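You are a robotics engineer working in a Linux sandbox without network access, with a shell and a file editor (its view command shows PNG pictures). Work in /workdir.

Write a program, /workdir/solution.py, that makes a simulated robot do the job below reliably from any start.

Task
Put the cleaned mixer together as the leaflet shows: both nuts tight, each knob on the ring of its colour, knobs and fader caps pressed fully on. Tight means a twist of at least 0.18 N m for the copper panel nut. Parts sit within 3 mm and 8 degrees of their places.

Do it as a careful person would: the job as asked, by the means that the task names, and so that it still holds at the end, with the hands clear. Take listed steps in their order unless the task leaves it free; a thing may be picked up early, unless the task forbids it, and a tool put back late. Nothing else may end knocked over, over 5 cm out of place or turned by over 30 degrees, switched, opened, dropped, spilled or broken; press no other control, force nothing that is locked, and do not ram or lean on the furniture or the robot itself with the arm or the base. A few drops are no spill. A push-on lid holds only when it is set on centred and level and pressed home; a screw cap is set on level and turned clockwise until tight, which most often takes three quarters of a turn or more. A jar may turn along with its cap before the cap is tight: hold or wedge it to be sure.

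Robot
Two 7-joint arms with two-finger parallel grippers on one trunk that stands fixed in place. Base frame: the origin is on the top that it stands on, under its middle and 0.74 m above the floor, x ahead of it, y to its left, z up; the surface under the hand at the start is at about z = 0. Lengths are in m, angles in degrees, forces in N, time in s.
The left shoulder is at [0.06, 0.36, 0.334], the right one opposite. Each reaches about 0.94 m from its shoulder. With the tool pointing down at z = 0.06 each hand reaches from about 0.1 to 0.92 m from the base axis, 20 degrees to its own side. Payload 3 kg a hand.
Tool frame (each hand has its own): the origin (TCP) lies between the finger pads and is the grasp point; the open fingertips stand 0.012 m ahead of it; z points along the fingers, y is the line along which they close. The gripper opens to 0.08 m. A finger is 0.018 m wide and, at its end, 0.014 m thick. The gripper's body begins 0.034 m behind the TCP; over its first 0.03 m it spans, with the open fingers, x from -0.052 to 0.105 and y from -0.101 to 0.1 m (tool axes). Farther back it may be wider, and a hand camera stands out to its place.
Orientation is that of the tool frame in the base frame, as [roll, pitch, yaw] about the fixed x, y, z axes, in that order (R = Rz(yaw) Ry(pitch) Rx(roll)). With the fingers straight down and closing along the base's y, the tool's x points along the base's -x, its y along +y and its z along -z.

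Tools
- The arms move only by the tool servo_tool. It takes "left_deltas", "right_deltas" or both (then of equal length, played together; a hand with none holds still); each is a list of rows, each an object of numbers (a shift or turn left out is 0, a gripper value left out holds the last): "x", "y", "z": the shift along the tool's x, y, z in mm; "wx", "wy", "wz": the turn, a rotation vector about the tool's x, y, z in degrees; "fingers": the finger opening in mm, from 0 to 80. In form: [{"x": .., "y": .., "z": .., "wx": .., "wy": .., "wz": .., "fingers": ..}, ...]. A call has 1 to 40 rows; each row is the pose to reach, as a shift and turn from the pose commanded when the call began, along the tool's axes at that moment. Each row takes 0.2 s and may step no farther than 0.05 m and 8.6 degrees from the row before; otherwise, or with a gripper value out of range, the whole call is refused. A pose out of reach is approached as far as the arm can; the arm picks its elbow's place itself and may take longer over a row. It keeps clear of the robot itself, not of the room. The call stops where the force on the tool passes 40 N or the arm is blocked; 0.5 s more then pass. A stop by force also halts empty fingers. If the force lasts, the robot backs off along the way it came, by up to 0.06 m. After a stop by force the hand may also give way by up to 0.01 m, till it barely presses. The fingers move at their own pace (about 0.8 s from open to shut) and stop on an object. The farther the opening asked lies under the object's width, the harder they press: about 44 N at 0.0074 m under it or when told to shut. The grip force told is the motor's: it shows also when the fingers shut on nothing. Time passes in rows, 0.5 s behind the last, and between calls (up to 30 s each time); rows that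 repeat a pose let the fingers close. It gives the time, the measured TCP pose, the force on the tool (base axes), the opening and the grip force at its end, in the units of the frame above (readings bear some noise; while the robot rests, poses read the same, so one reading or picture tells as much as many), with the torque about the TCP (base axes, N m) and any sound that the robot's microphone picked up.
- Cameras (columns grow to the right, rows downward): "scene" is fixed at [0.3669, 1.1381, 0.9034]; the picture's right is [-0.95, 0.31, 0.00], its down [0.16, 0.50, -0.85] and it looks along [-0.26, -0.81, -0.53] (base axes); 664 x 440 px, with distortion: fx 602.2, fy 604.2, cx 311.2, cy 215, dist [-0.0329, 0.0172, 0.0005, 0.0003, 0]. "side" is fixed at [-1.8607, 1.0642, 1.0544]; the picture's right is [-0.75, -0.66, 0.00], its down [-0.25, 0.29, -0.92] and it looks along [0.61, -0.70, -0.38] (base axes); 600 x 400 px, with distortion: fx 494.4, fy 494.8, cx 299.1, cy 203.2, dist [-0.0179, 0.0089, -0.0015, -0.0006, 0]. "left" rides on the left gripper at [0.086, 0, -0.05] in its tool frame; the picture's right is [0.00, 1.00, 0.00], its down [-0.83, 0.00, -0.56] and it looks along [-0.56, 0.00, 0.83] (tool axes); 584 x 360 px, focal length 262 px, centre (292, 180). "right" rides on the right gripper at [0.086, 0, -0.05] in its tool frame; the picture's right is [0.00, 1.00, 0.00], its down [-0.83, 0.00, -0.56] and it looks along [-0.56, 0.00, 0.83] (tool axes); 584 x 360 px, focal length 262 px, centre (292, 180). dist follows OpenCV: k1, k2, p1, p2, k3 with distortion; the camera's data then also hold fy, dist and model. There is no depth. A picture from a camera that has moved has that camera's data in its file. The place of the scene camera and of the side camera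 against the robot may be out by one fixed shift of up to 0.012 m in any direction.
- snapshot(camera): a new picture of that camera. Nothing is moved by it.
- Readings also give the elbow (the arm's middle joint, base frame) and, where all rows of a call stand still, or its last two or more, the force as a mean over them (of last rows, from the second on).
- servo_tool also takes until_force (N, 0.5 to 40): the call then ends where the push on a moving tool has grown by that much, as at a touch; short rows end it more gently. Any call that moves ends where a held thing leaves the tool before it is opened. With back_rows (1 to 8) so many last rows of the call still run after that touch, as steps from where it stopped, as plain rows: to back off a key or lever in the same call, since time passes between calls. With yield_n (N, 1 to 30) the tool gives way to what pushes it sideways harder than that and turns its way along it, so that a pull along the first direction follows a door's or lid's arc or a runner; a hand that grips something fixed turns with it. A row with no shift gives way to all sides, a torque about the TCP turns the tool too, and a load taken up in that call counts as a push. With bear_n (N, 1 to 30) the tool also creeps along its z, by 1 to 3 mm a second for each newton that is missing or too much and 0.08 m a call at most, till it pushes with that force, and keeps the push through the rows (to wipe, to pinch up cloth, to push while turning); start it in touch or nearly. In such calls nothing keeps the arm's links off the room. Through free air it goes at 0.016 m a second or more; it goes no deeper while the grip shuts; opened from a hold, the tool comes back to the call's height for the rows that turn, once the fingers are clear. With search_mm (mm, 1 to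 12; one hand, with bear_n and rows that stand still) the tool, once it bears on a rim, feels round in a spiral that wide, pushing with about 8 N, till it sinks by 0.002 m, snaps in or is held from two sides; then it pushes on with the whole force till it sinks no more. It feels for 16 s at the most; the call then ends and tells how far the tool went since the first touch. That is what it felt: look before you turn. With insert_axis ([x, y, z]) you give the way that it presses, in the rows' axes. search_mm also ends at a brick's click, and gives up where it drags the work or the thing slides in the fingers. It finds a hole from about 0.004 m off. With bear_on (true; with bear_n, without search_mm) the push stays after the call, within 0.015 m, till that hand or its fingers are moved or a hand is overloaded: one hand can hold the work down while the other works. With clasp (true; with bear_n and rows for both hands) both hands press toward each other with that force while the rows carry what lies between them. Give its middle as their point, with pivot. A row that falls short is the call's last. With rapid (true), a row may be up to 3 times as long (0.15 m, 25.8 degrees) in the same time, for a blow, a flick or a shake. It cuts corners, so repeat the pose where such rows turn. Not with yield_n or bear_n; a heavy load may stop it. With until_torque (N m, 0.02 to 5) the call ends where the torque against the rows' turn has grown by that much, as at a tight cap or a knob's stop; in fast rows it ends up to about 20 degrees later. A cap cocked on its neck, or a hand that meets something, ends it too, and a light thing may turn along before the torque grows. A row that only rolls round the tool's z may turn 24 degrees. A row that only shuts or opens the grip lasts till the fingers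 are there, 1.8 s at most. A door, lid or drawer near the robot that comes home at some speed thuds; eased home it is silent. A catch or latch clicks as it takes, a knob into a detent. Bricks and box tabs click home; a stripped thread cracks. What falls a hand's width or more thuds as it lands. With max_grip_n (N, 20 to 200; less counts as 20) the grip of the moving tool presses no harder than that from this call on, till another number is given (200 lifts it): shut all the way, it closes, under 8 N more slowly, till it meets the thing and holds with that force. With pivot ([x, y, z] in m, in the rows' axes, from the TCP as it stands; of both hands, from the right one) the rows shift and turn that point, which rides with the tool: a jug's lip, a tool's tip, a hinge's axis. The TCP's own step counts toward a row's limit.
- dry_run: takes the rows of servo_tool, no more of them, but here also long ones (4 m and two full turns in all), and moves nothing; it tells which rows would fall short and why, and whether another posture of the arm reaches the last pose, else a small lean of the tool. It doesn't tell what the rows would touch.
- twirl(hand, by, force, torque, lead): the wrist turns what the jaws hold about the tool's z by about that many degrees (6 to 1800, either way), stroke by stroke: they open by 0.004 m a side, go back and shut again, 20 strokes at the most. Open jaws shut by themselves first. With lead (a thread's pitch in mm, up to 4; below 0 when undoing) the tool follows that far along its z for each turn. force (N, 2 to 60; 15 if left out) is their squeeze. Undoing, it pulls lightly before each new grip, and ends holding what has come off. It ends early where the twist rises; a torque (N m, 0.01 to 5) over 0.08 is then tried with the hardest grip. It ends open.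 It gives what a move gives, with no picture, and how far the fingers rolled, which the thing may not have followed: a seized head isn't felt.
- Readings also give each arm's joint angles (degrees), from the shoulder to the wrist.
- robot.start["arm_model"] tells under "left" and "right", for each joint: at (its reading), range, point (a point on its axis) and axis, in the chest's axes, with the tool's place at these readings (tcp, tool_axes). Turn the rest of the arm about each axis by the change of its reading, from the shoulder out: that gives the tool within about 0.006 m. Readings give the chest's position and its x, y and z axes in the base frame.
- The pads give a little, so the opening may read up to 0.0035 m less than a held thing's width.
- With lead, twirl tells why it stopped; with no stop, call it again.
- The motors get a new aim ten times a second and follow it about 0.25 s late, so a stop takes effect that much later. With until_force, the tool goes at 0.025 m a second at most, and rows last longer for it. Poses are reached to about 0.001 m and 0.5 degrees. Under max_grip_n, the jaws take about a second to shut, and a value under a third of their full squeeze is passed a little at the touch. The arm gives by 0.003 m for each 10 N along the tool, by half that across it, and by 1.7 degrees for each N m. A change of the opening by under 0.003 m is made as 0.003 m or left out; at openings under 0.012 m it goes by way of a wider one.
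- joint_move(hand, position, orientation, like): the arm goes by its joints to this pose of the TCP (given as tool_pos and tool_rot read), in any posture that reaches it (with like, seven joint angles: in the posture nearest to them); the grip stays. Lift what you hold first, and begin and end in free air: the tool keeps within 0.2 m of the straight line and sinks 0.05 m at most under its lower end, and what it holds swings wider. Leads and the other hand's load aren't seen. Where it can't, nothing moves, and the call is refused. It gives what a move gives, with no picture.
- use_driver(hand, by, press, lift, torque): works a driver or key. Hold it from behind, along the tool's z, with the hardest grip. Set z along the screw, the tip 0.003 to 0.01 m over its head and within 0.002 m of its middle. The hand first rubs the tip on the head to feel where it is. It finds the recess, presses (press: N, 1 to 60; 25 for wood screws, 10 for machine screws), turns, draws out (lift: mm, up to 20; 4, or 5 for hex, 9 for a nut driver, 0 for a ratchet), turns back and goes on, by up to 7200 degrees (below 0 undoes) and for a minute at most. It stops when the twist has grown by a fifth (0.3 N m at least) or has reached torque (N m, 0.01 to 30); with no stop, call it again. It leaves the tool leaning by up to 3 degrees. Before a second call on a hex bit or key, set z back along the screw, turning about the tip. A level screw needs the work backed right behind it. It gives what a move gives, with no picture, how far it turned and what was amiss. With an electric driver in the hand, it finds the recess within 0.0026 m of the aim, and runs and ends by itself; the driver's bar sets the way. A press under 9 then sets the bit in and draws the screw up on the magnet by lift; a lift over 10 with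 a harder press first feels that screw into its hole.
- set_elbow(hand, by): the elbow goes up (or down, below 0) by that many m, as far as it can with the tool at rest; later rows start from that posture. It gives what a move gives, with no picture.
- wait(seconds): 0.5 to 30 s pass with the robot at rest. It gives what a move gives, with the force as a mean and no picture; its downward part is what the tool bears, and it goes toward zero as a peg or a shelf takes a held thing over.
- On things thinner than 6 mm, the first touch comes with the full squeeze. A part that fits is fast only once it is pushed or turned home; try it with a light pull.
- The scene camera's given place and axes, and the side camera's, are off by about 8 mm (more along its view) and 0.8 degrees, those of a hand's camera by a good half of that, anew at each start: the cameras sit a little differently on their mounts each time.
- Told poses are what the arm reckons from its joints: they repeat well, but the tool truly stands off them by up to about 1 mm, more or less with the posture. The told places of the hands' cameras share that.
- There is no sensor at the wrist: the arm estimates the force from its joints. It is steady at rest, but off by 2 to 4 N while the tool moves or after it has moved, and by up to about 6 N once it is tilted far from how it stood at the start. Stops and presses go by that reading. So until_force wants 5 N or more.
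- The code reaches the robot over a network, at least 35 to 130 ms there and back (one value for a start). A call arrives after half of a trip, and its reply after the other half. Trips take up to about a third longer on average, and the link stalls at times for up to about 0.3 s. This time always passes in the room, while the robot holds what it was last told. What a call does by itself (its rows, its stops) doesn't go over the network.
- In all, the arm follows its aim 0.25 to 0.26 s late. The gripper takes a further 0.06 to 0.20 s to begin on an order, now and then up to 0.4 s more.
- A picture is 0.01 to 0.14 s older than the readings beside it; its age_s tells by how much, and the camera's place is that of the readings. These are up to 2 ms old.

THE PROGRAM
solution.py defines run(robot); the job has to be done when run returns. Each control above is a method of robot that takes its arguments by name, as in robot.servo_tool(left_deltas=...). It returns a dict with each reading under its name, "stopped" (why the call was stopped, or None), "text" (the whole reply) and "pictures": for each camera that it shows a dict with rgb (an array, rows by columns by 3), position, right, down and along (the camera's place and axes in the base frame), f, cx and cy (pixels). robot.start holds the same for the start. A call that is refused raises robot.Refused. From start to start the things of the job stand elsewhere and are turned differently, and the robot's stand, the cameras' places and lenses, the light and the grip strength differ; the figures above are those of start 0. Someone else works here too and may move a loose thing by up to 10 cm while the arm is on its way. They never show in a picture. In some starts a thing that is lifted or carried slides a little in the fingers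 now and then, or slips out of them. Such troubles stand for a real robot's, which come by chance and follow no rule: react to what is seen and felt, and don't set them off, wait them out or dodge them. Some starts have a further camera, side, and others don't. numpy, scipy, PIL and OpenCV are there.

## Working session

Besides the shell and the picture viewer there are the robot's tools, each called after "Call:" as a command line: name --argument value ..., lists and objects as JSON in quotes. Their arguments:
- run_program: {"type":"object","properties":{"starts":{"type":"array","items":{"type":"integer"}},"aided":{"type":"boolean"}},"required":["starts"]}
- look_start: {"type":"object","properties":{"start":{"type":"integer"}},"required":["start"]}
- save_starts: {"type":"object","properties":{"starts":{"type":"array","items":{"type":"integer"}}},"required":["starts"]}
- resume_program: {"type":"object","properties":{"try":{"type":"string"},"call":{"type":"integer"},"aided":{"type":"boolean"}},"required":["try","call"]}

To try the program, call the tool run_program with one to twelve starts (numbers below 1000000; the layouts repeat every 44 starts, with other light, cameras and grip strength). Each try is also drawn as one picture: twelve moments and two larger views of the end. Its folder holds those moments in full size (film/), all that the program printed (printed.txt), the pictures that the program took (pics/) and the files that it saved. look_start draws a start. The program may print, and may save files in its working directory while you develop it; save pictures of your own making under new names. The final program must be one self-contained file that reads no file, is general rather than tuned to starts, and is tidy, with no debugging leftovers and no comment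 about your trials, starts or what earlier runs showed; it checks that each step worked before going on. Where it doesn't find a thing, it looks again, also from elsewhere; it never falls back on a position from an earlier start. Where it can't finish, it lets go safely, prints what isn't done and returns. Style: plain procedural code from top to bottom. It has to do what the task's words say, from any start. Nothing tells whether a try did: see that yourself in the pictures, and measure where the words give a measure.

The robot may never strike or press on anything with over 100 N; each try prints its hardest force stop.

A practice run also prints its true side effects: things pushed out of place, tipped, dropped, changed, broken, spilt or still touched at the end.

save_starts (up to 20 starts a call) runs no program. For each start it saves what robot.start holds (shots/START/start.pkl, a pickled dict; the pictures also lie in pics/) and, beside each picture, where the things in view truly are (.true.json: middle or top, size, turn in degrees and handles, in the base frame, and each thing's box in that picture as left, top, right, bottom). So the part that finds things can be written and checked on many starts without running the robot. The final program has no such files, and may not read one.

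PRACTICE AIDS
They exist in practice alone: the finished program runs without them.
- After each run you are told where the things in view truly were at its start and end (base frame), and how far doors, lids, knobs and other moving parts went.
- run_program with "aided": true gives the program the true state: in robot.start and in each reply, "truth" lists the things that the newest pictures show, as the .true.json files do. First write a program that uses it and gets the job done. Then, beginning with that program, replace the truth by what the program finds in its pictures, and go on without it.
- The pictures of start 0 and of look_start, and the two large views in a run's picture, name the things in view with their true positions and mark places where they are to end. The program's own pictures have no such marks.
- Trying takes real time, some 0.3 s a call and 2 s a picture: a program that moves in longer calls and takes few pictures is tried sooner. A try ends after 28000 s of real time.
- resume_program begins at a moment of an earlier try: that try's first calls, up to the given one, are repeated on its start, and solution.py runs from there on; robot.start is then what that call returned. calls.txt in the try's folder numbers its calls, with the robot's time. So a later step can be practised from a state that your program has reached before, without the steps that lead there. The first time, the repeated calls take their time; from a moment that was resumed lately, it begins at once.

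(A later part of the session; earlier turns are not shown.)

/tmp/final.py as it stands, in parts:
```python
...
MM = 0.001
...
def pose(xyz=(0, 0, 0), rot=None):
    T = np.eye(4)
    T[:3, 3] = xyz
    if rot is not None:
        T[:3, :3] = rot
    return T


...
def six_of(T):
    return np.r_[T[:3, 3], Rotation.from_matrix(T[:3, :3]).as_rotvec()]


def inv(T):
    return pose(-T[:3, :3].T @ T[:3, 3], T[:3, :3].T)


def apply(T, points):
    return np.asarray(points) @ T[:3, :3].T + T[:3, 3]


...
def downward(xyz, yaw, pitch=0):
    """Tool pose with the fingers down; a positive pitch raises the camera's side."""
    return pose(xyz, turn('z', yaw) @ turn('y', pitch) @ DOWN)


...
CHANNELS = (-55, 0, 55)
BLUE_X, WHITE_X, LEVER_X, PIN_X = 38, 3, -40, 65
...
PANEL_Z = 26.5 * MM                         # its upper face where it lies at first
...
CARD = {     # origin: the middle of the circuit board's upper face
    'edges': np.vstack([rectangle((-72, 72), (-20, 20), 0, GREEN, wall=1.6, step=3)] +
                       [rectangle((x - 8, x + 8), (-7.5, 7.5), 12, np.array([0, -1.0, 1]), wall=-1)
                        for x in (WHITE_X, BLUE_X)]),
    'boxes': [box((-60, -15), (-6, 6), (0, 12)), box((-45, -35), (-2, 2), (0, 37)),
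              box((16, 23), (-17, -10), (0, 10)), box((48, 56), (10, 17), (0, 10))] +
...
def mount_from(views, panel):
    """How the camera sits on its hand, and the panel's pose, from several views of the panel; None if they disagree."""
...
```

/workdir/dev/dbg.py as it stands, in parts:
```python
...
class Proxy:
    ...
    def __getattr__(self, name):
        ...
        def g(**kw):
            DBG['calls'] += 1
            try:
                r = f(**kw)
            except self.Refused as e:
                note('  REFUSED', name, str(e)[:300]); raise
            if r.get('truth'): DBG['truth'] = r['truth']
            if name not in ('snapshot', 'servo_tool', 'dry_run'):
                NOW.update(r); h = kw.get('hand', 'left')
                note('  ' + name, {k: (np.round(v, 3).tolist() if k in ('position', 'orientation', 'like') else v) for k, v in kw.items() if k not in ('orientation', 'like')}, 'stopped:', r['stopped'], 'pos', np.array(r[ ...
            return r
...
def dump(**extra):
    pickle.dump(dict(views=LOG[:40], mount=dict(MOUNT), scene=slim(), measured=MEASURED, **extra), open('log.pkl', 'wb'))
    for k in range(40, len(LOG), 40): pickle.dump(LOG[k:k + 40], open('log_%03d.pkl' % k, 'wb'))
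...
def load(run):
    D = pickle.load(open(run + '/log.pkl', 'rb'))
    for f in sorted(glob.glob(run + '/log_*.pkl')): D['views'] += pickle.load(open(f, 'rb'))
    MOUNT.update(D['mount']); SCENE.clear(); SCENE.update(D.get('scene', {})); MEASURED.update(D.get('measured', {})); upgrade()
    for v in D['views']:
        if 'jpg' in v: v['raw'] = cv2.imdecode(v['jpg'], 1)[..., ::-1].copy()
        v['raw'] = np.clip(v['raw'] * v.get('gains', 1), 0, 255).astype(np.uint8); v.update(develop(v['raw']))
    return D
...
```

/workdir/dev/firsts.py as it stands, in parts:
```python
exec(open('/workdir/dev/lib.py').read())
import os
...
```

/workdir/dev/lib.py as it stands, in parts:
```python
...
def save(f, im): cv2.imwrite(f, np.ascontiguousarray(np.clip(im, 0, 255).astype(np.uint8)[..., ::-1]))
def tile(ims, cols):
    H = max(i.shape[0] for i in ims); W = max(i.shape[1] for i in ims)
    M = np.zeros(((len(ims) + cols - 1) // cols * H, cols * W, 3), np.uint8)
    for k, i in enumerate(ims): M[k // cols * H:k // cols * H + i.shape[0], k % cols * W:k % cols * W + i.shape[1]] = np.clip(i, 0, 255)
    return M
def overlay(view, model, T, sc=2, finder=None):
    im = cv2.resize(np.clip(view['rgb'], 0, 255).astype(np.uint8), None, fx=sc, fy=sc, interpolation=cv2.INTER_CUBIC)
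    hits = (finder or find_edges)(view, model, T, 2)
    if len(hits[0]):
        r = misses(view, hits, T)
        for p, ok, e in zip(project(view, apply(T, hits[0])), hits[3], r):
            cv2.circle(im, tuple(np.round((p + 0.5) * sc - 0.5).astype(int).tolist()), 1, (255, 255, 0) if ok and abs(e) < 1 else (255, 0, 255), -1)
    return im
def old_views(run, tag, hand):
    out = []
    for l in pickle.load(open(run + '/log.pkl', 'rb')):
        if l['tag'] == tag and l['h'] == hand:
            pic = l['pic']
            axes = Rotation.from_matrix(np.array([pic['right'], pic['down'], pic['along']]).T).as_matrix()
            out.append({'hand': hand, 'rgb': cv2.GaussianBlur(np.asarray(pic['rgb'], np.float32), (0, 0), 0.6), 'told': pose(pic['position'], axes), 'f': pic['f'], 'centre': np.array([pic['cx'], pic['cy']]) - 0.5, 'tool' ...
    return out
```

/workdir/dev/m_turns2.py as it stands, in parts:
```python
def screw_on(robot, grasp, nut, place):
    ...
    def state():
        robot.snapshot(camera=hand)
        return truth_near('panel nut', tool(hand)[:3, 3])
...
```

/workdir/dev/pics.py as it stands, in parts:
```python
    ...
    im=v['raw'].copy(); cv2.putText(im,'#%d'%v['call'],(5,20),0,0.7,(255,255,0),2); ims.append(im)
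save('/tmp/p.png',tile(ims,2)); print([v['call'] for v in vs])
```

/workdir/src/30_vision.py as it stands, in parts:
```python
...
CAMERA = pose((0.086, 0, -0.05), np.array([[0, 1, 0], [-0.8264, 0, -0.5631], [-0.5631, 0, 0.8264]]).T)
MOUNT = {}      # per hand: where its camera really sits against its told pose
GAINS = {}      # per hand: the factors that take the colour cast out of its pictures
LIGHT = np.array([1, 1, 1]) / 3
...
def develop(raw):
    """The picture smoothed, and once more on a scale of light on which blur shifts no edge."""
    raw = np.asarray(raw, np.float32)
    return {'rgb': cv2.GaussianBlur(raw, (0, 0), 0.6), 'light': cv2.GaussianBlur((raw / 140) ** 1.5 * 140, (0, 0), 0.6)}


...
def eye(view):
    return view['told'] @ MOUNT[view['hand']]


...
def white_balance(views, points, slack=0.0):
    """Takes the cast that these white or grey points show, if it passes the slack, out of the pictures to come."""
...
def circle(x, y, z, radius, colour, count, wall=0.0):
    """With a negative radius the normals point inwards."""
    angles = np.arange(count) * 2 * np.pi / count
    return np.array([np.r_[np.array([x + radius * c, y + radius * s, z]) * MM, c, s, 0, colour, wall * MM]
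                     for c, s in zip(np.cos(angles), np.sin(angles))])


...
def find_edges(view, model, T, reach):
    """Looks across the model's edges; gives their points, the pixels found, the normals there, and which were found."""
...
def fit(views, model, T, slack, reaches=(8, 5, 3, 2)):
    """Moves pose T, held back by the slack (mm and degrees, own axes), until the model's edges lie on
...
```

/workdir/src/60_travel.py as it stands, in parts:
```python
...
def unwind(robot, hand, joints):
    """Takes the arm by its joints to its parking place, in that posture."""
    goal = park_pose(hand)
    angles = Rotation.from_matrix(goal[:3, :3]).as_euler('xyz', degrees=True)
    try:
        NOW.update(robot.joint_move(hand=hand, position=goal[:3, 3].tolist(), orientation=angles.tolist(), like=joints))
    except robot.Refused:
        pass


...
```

Call:
run_program --starts '[42,43]'

```text
start 42: the program ran to its end; ended at 1107 s after 548 calls; force stops 0; side effects: none; picture: runs/056_start42/film.png
truly, at the start (base frame, m): channel card middle [0.42, -0.17, 0.031], turned -90.0 degrees; channel card middle [0.42, -0.245, 0.031], turned 90.0 degrees; channel card middle [0.416, -0.38, 0.031], turned 42.0 degrees; mixer panel middle [0.41, 0.26, 0.04], turned -90.0 degrees; copper panel nut middle [0.236, 0.182, 0.019], turned -40.0 degrees; copper panel nut middle [0.178, 0.147, 0.007], turned 52.0 degrees; white knob middle [0.18, -0.089, 0.009], turned 118.0 degrees; fader cap middle [0.175, -0.004, 0.008], turned -34.0 degrees; blue knob middle [0.189, 0.202, 0.009], turned -22.0 degrees; white knob middle [0.2, 0.3, 0.009], turned -35.0 degrees; fader cap middle [0.266, -0.212, 0.02], turned 120.0 degrees; blue knob middle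 [0.219, -0.187, 0.021], turned 30.0 degrees; white knob middle [0.222, -0.022, 0.021], turned -1.0 degrees; fader cap middle [0.304, -0.064, 0.02], turned 125.0 degrees; mixer leaflet middle [0.641, 0.015, 0.133], turned -89.0 degrees; mixer case middle [0.415, 0.0, 0.037], turned -90.0 degrees
truly, at the end (base frame, m): channel card middle [0.416, 0.055, 0.049], turned -90.0 degrees; channel card middle [0.416, 0.001, 0.049], turned -90.0 degrees; channel card middle [0.416, -0.055, 0.049], turned -91.0 degrees; mixer panel middle [0.415, 0.0, 0.068], turned -91.0 degrees; copper panel nut middle [0.481, -0.092, 0.062], turned -91.0 degrees; copper panel nut middle [0.482, 0.09, 0.062], turned 66.0 degrees; blue knob middle [0.454, 0.055, 0.065], turned 113.0 degrees; white knob middle [0.419, -0.055, 0.065], turned 162.0 degrees; fader cap middle [0.376, 0.001, 0.064], turned -91.0 degrees; blue knob middle [0.454, 0.0, 0.065], turned 173.0 degrees; white knob middle [0.419, 0.001, 0.065], turned 146.0 degrees; fader cap middle [0.376, 0.055, 0.064], turned -90.0 degrees; blue knob middle [0.454, -0.056, 0.065], turned 118.0 degrees; white knob middle [0.419, 0.055, 0.065], turned -92.0 degrees; fader cap middle [0.376, -0.054, 0.064], turned 89.0 degrees; work shorts middle [0.228, -0.82, 0.003], its own corners (two of the hem, then the upper outer ends) [[-0.01, -0.503, 0.006], [-0.01, -1.137, 0.006], [0.47, -1.018, 0.007], [0.469, -0.625, 0.011]], the middle of its top edge [0.47, -0.82, 0.002], 100% lying open
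The mixer is put together.

start 43: the program ran to its end; ended at 920 s after 477 calls; force stops 0; side effects: none; picture: runs/056_start43/film.png
truly, at the start (base frame, m): channel card middle [0.42, -0.17, 0.031], turned -90.0 degrees; channel card middle [0.42, -0.245, 0.031], turned 90.0 degrees; channel card middle [0.432, -0.401, 0.031], turned 137.0 degrees; mixer panel middle [0.41, 0.26, 0.04], turned -90.0 degrees; copper panel nut middle [0.219, 0.067, 0.019], turned -100.0 degrees; copper panel nut middle [0.248, -0.044, 0.019], turned 139.0 degrees; blue knob middle [0.182, -0.05, 0.009], turned 46.0 degrees; white knob middle [0.18, 0.184, 0.009], turned -88.0 degrees; fader cap middle [0.267, 0.084, 0.02], turned -16.0 degrees; blue knob middle [0.219, 0.171, 0.021], turned 13.0 degrees; white knob middle [0.257, 0.298, 0.021], turned -32.0 degrees; fader cap middle [0.23, -0.157, 0.02], turned 112.0 degrees; blue knob middle [0.191, 0.005, 0.009], turned -9.0 degrees; white knob middle [0.186, -0.235, 0.009], turned -86.0 degrees; fader cap middle [0.168, -0.095, 0.008], turned -157.0 degrees; mixer leaflet middle [0.638, 0.047, 0.133], turned -90.0 degrees
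truly, at the end (base frame, m): channel card middle [0.418, 0.054, 0.049], turned -91.0 degrees; channel card middle [0.417, 0.0, 0.049], turned -91.0 degrees; channel card middle [0.415, -0.057, 0.049], turned -91.0 degrees; mixer panel middle [0.417, -0.001, 0.068], turned -91.0 degrees; copper panel nut middle [0.484, 0.089, 0.062], turned -86.0 degrees; copper panel nut middle [0.482, -0.093, 0.062], turned 106.0 degrees; blue knob middle [0.455, -0.001, 0.065], turned 17.0 degrees; white knob middle [0.418, -0.057, 0.065], turned -89.0 degrees; fader cap middle [0.375, -0.056, 0.064], turned -91.0 degrees; blue knob middle [0.456, 0.053, 0.065], turned -20.0 degrees; white knob middle [0.42, -0.001, 0.065], turned -65.0 degrees; fader cap middle [0.378, 0.054, 0.064], turned 90.0 degrees; blue knob middle [0.453, -0.057, 0.065], turned -17.0 degrees; white knob middle [0.421, 0.053, 0.065], turned 72.0 degrees; fader cap middle [0.377, 0.0, 0.064], turned -91.0 degrees; door lever middle [0.664, 0.762, 0.281], turned to -0.0 degrees (shut 0.0, open 40.0)
truly, parts that move: door lever turns from 0 (shut) to 40 (open) degrees: -0 at the start, -0 to -0 on the way, -0 at the end
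The mixer is put together.
```

```bash
cd /workdir && cat > /tmp/a.py <<'E'
exec(open('/workdir/dev/lib.py').read())
import json
ims=[]
for r in sorted(glob.glob('runs/05[56]_*')):
    fs=sorted(f for f in glob.glob(r+'/pics/*.png') if '000_' not in f)
    im=cv2.imread(fs[-1])[20:300,110:480,::-1].copy(); cv2.putText(im,r.split('start')[1],(5,22),0,0.8,(255,255,0),2); ims.append(im)
    calls=[l.split() for l in open(r+'/calls.txt')]
    snaps=[int(c[0]) for c in calls if c[3]=='snapshot']
    assert len(snaps)==len(fs),(len(snaps),len(fs))
    ev=[]
    for k,f in enumerate(fs):
        J=json.load(open(f[:-3]+'json')); p,a=np.array(J['position']),np.array(J['along'])
        yaw=np.degrees(np.arctan2(-J['right'][0],J['right'][1]))
        between=''.join({'servo_tool':'s','dry_run':'d','joint_move':'j','wait':'W'}[c[3]] for c in calls[snaps[k-1]:snaps[k]-1]) if k else ''
        if abs(yaw+15)<1 and abs((p+0.27*a)[2]-0.02)<0.002: ev.append(('parts',snaps[k],between))
        if abs(yaw)<1 and abs((p+0.3*a)[2]-0.012)<0.002: ev.append(('cards',snaps[k],between))
        if abs(yaw)<1 and 0.27<(p[2]-0.0265)/-a[2]<0.33 and abs(np.degrees(np.arctan2(-a[0],-a[2]))-6.3)<0.7 and abs((p+0.3*a)[2]-0.012)>0.002: ev.append(('panel',snaps[k],between))
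    print(r[5:],'waits',[int(c[0]) for c in calls if c[3]=='wait'],ev)
save('/tmp/p.png',tile(ims,4))
E
python3 /tmp/a.py
```

```text
055_start30 waits [379, 401] [('parts', 268, 'dssssssssjs'), ('parts', 385, 'dssssssWsssjs'), ('parts', 407, 'dssssssWsssjs'), ('parts', 587, 'dssssdssssssssssjs')]
055_start31 waits [] []
055_start32 waits [] [('parts', 364, 'sssjss')]
055_start33 waits [] []
055_start34 waits [69, 118, 234] [('cards', 79, 's'), ('cards', 109, 's'), ('cards', 128, 's'), ('cards', 158, 's'), ('cards', 163, 's'), ('cards', 193, 's'), ('cards', 246, 's')]
055_start35 waits [] []
055_start36 waits [] [('parts', 418, 'dssssss')]
055_start37 waits [] []
055_start38 waits [50, 94, 546, 566] [('cards', 58, 's'), ('cards', 104, 's'), ('parts', 551, 'dsssssssWssss'), ('parts', 574, 'dssssdsssWsssssss')]
055_start39 waits [] []
055_start40 waits [] [('cards', 128, 's')]
055_start41 waits [] []
056_start42 waits [] []
056_start43 waits [] [('parts', 230, 'sssssssssssssssssssssssssssssssssssssssssssssssssssssssssssssss')]
```

View /tmp/p.png

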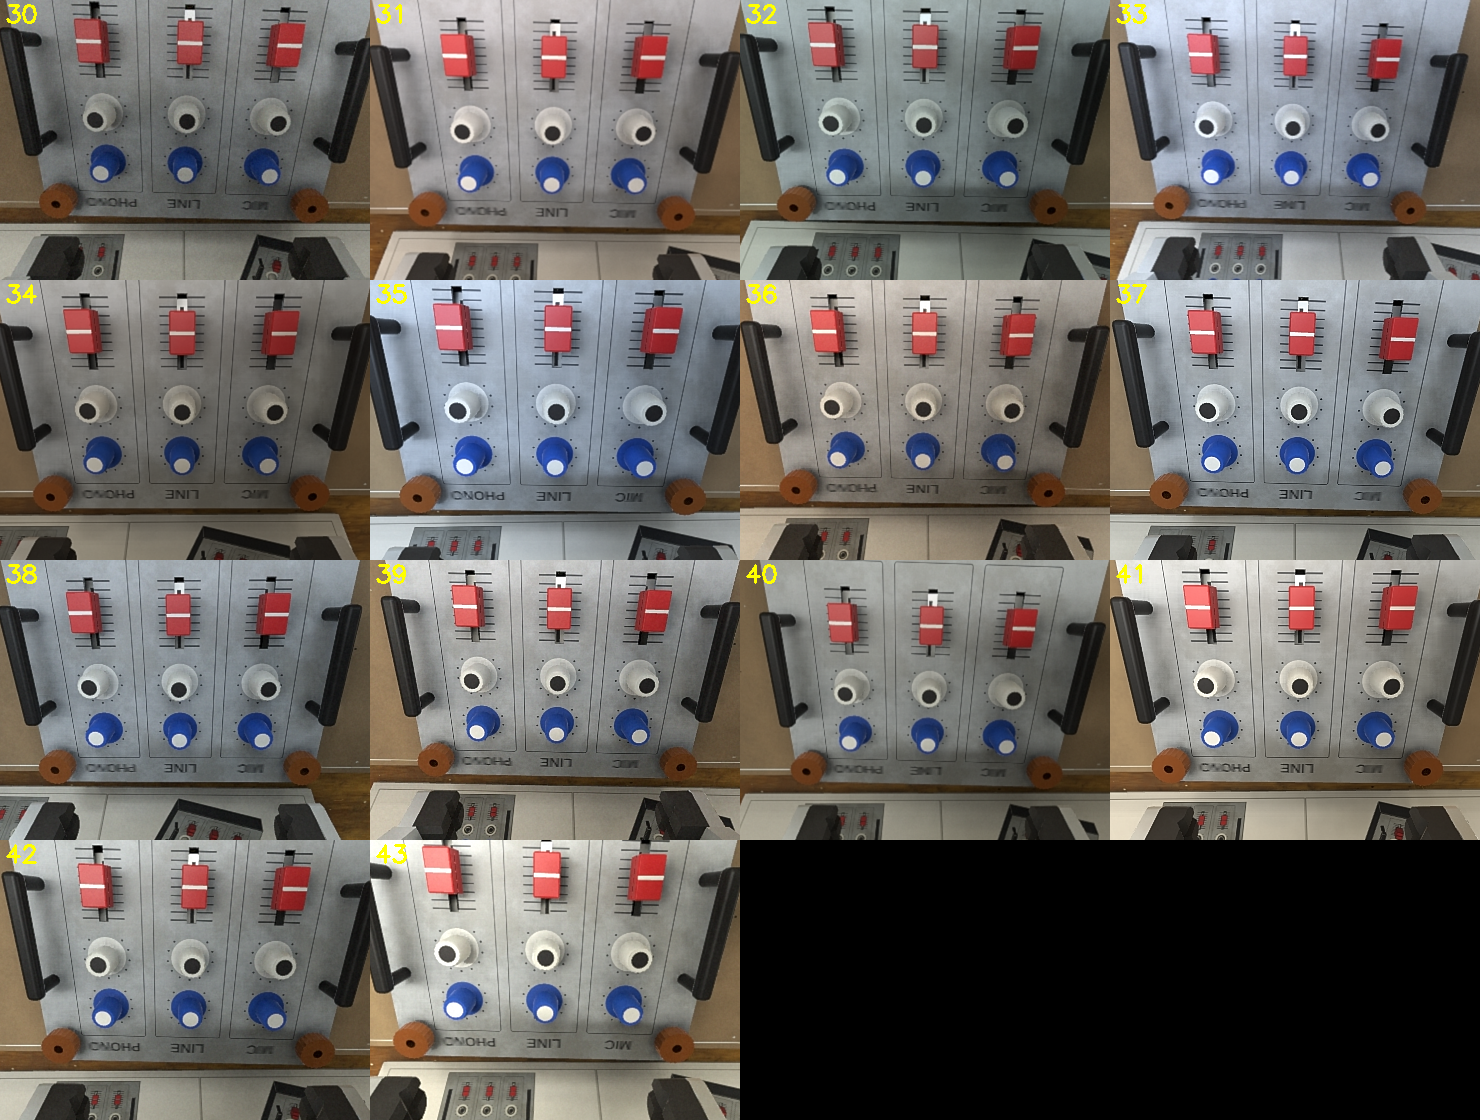

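```bash
cd /workdir && cat > dev/fpics.py <<'E'
exec(open('/workdir/dev/lib.py').read())
import sys
ims=[]
for a in sys.argv[1:]:
    r,lo,hi=a.split(':'); r=glob.glob('runs/05[56]_start'+r)[0]
    fs=sorted(f for f in glob.glob(r+'/pics/*.png') if '000_' not in f)
    snaps=[int(l.split()[0]) for l in open(r+'/calls.txt') if 'snapshot' in l]
    for c,f in zip(snaps,fs):
        if int(lo)<=c<=int(hi):
            im=cv2.resize(cv2.imread(f)[...,::-1],None,fx=0.55,fy=0.55,interpolation=cv2.INTER_AREA); cv2.putText(im,'%s #%d %s'%(r[-2:],c,f[-9:-4].strip('_')[0]),(4,16),0,0.55,(255,255,0),2); ims.append(im)
save('/tmp/p.png',tile(ims,5)); print(len(ims))
E
python3 dev/fpics.py 34:60:262
```

```text
56
```

View /tmp/p.png

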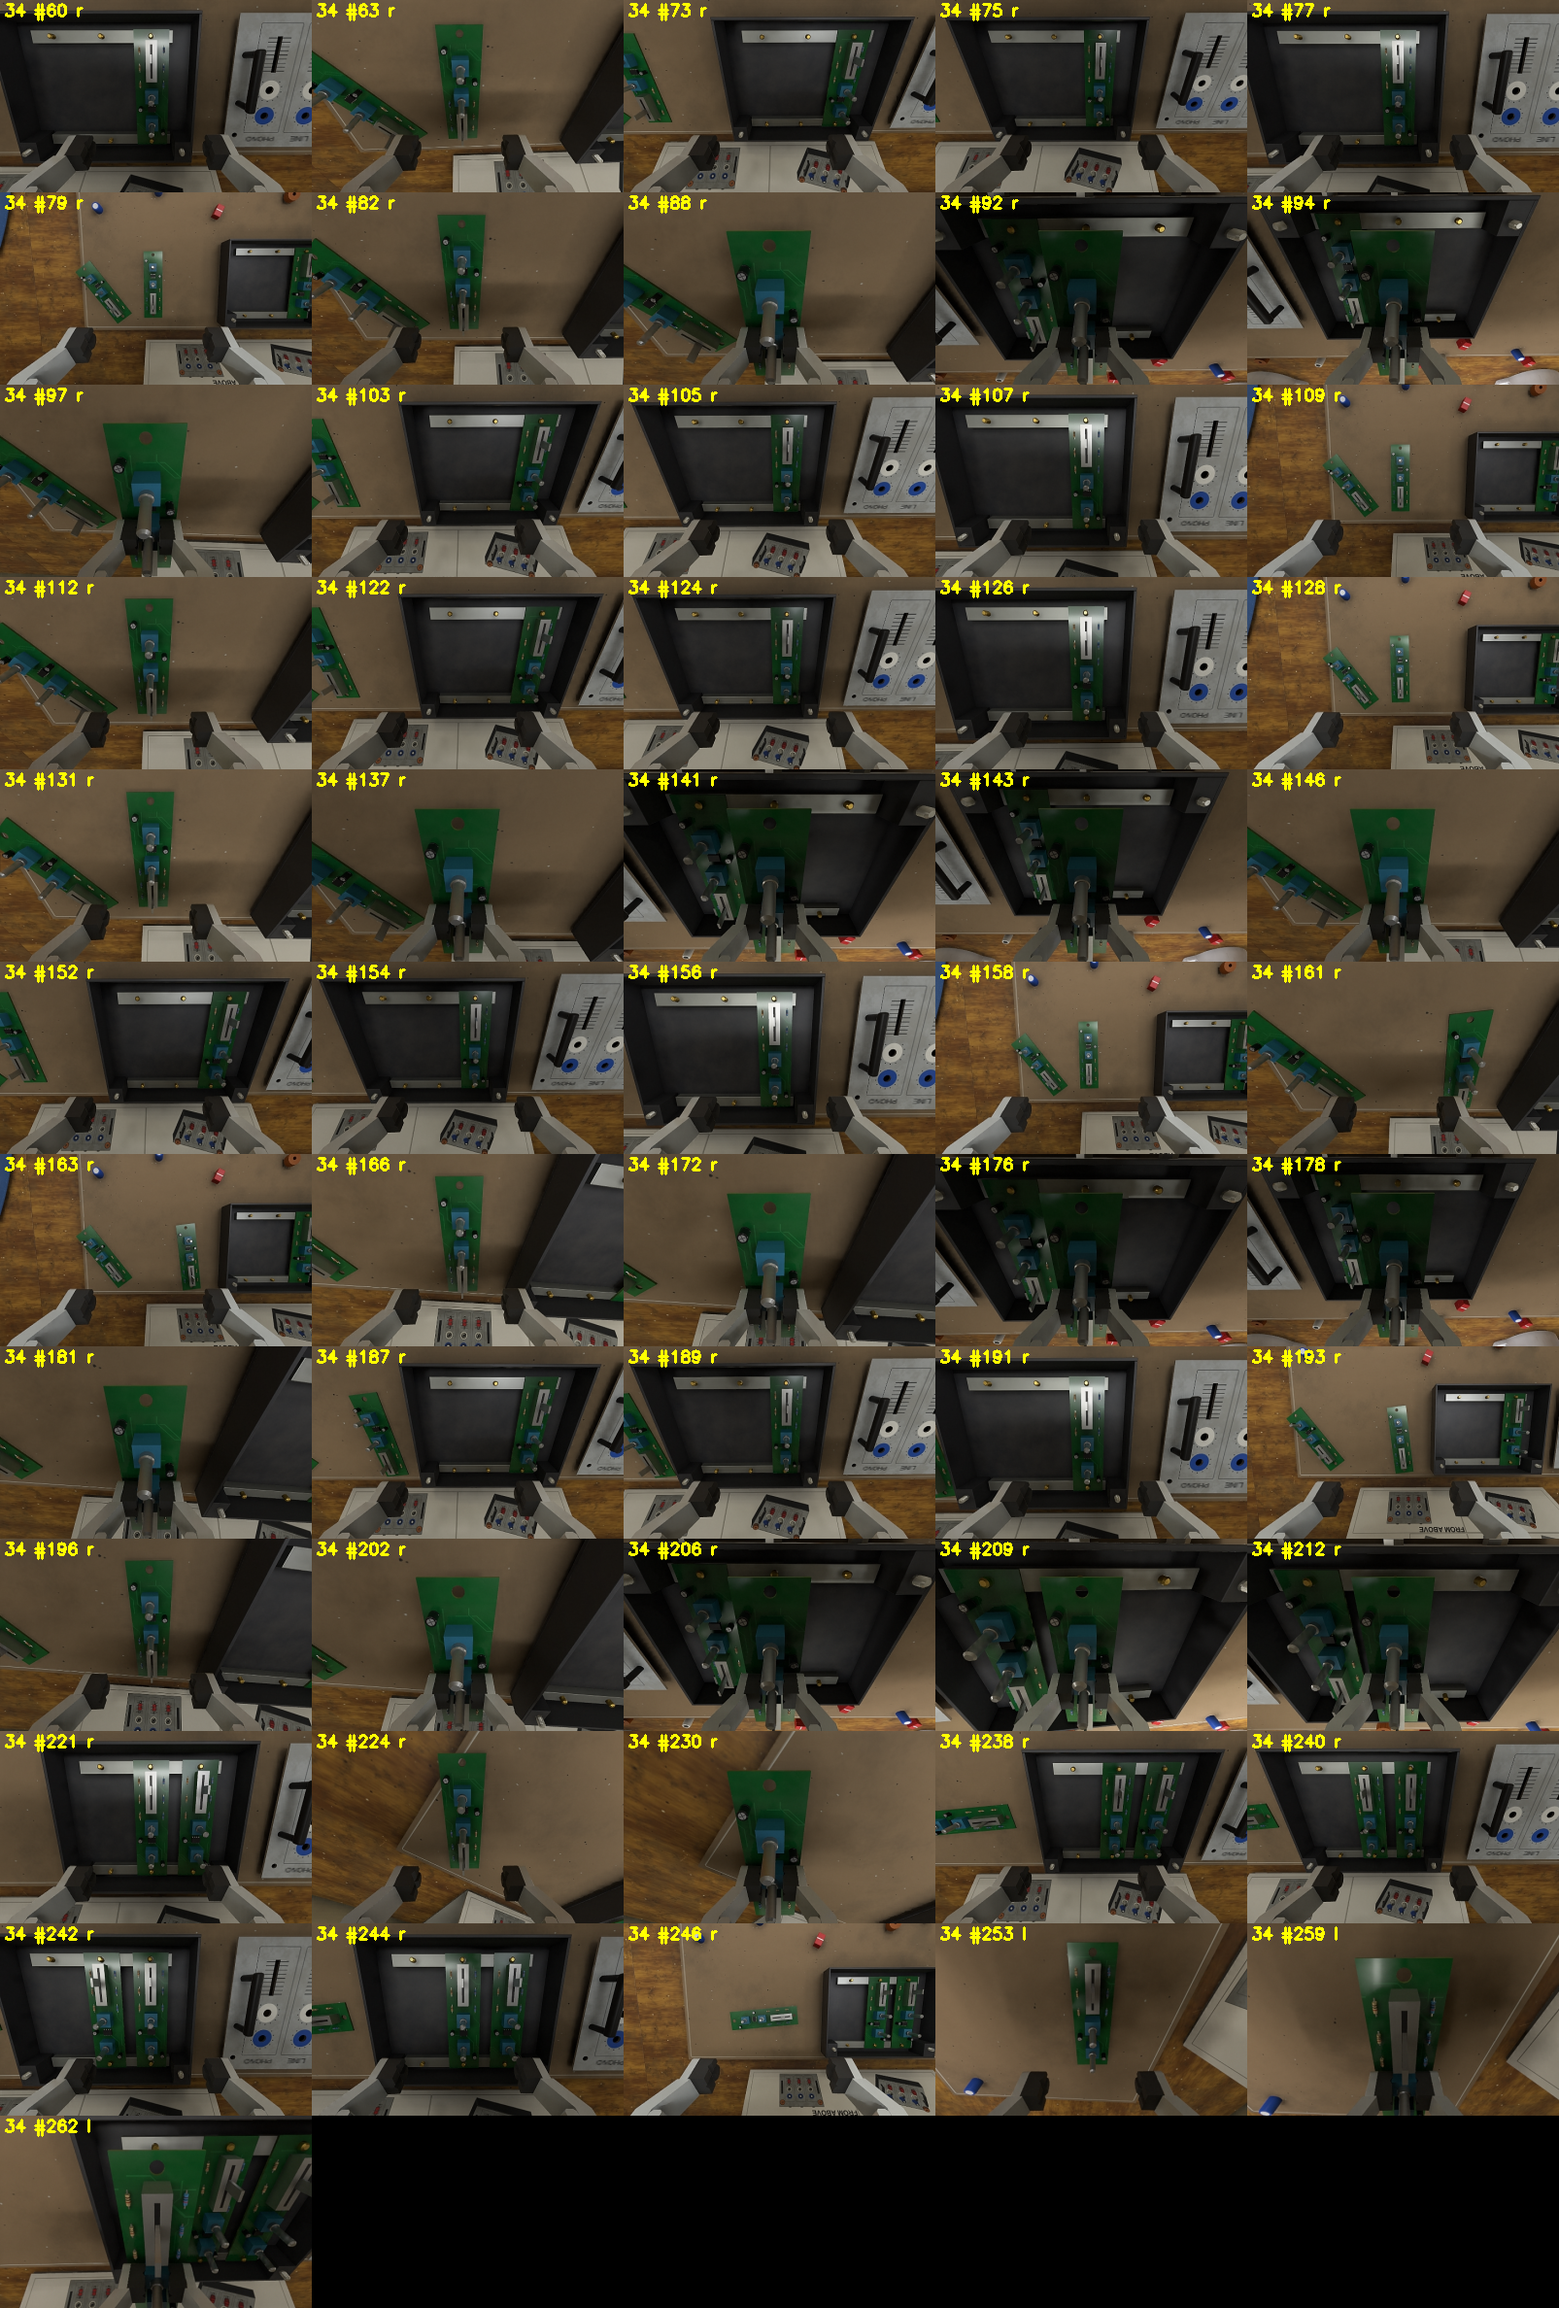

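```bash
cd /workdir && cat > dev/fviews.py <<'E'
exec(open('/workdir/dev/lib.py').read())
import json
def final_views(r):
    fs=sorted(f for f in glob.glob(r+'/pics/*.png') if '000_' not in f)
    snaps=[int(l.split()[0]) for l in open(r+'/calls.txt') if 'snapshot' in l]
    out={}
    for c,f in zip(snaps,fs):
        J=json.load(open(f[:-3]+'json')); axes=Rotation.from_matrix(np.array([J['right'],J['down'],J['along']]).T).as_matrix()
        told=pose(J['position'],axes); raw=cv2.imread(f)[...,::-1].copy()
        out[c]={'hand':'left' if 'left' in f else 'right','told':told,'tool':told@inv(CAMERA),'f':J['f'],'centre':np.array([J['cx'],J['cy']])-0.5,'opening':0.08,'raw':raw,'call':c}
    return out
E
cat > /tmp/a.py <<'E'
exec(open('/workdir/dev/fviews.py').read())
V=final_views('runs/055_start34'); MOUNT.update(left=np.eye(4),right=np.eye(4)); GAINS.update(left=np.ones(3),right=np.ones(3))
cal=[v for v in V.values() if v['hand']=='right'][2:6]
for v in cal: v.update(develop(v['raw']))
MOUNT['right'],P=mount_from(cal,pose((0.41,0.26,PANEL_Z)))
white_balance(cal,apply(P,np.vstack([circle(WHITE_X, y, 0, 9, LIGHT, 8)[:, :3] for y in CHANNELS])))
held=inv(downward((WHITE_X*MM,0,15*MM),180,0))
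ims=[];keep=[]
for c in (88,92,94,141,143,176,178,206,209,212):
    v=V[c]; v.update(develop(v['raw']*GAINS['right']),opening=0.014)
    T,sh=fit([v],CARD,v['tool']@held,(3,3,3,5,5,3))
    h=find_edges(v,CARD,T,2)
    print(c,round(sh,2),len(h[3]),h[3].mean().round(2),six_of(inv(v['tool']@held)@T)*[1000,1000,1000,57,57,57], v['raw'][120:130,250:260].mean((0,1)))
    keep.append(v)
    if c in (92,141,206,88): ims.append(overlay(dict(v,rgb=v['rgb']*2.5),CARD,T,2)[100:,300:860])
save('/tmp/p.png',tile(ims,4)); pickle.dump((keep,dict(MOUNT),held),open('/tmp/dark.pkl','wb'))
E
python3 /tmp/a.py
```

```text
calibration right [ 5.5   3.81 -2.25] [-0.27  0.12  0.22] [np.float64(0.15), np.float64(0.14), np.float64(0.1), np.float64(0.15)]
white balance right [0.97 0.99 1.05]
88 1.0 60 1.0 [-0.01 -0.7  -0.21 -0.21 -0.09  0.09] [19.45 58.46 27.09]
92 0.42 59 0.44 [ 0.08 -0.42 -0.2   0.12 -0.17 -0.33] [ 9.97 29.91 10.45]
94 0.53 59 0.53 [ 0.08 -0.51 -0.21 -0.04 -0.03 -0.22] [12.85 35.92 14.  ]
141 0.42 64 0.47 [ 0.57  0.92  1.89  5.95 -1.75 -1.41] [12.91 31.7  12.22]
143 0.42 60 0.42 [-0.23 -0.97  0.19 -0.15  0.04  0.12] [10.7  28.   10.14]
176 0.38 60 0.4 [ 1.09  0.68  3.06  0.44 -2.12 -0.07] [10.72 26.35  9.33]
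178 0.35 63 0.35 [-0.32 -0.59 -0.61  0.39  0.23 -0.19] [10.23 25.1   8.8 ]
206 0.44 64 0.47 [ 0.75  0.99  0.68  6.25 -1.62 -1.55] [13.07 29.89 11.72]
209 0.86 63 0.84 [-0.1  -0.66 -0.9   0.05  0.21 -0.22] [20.97 46.47 20.18]
212 0.75 61 0.75 [-0.07 -0.78 -0.74 -0.23  0.39 -0.09] [17.51 38.18 15.93]
```

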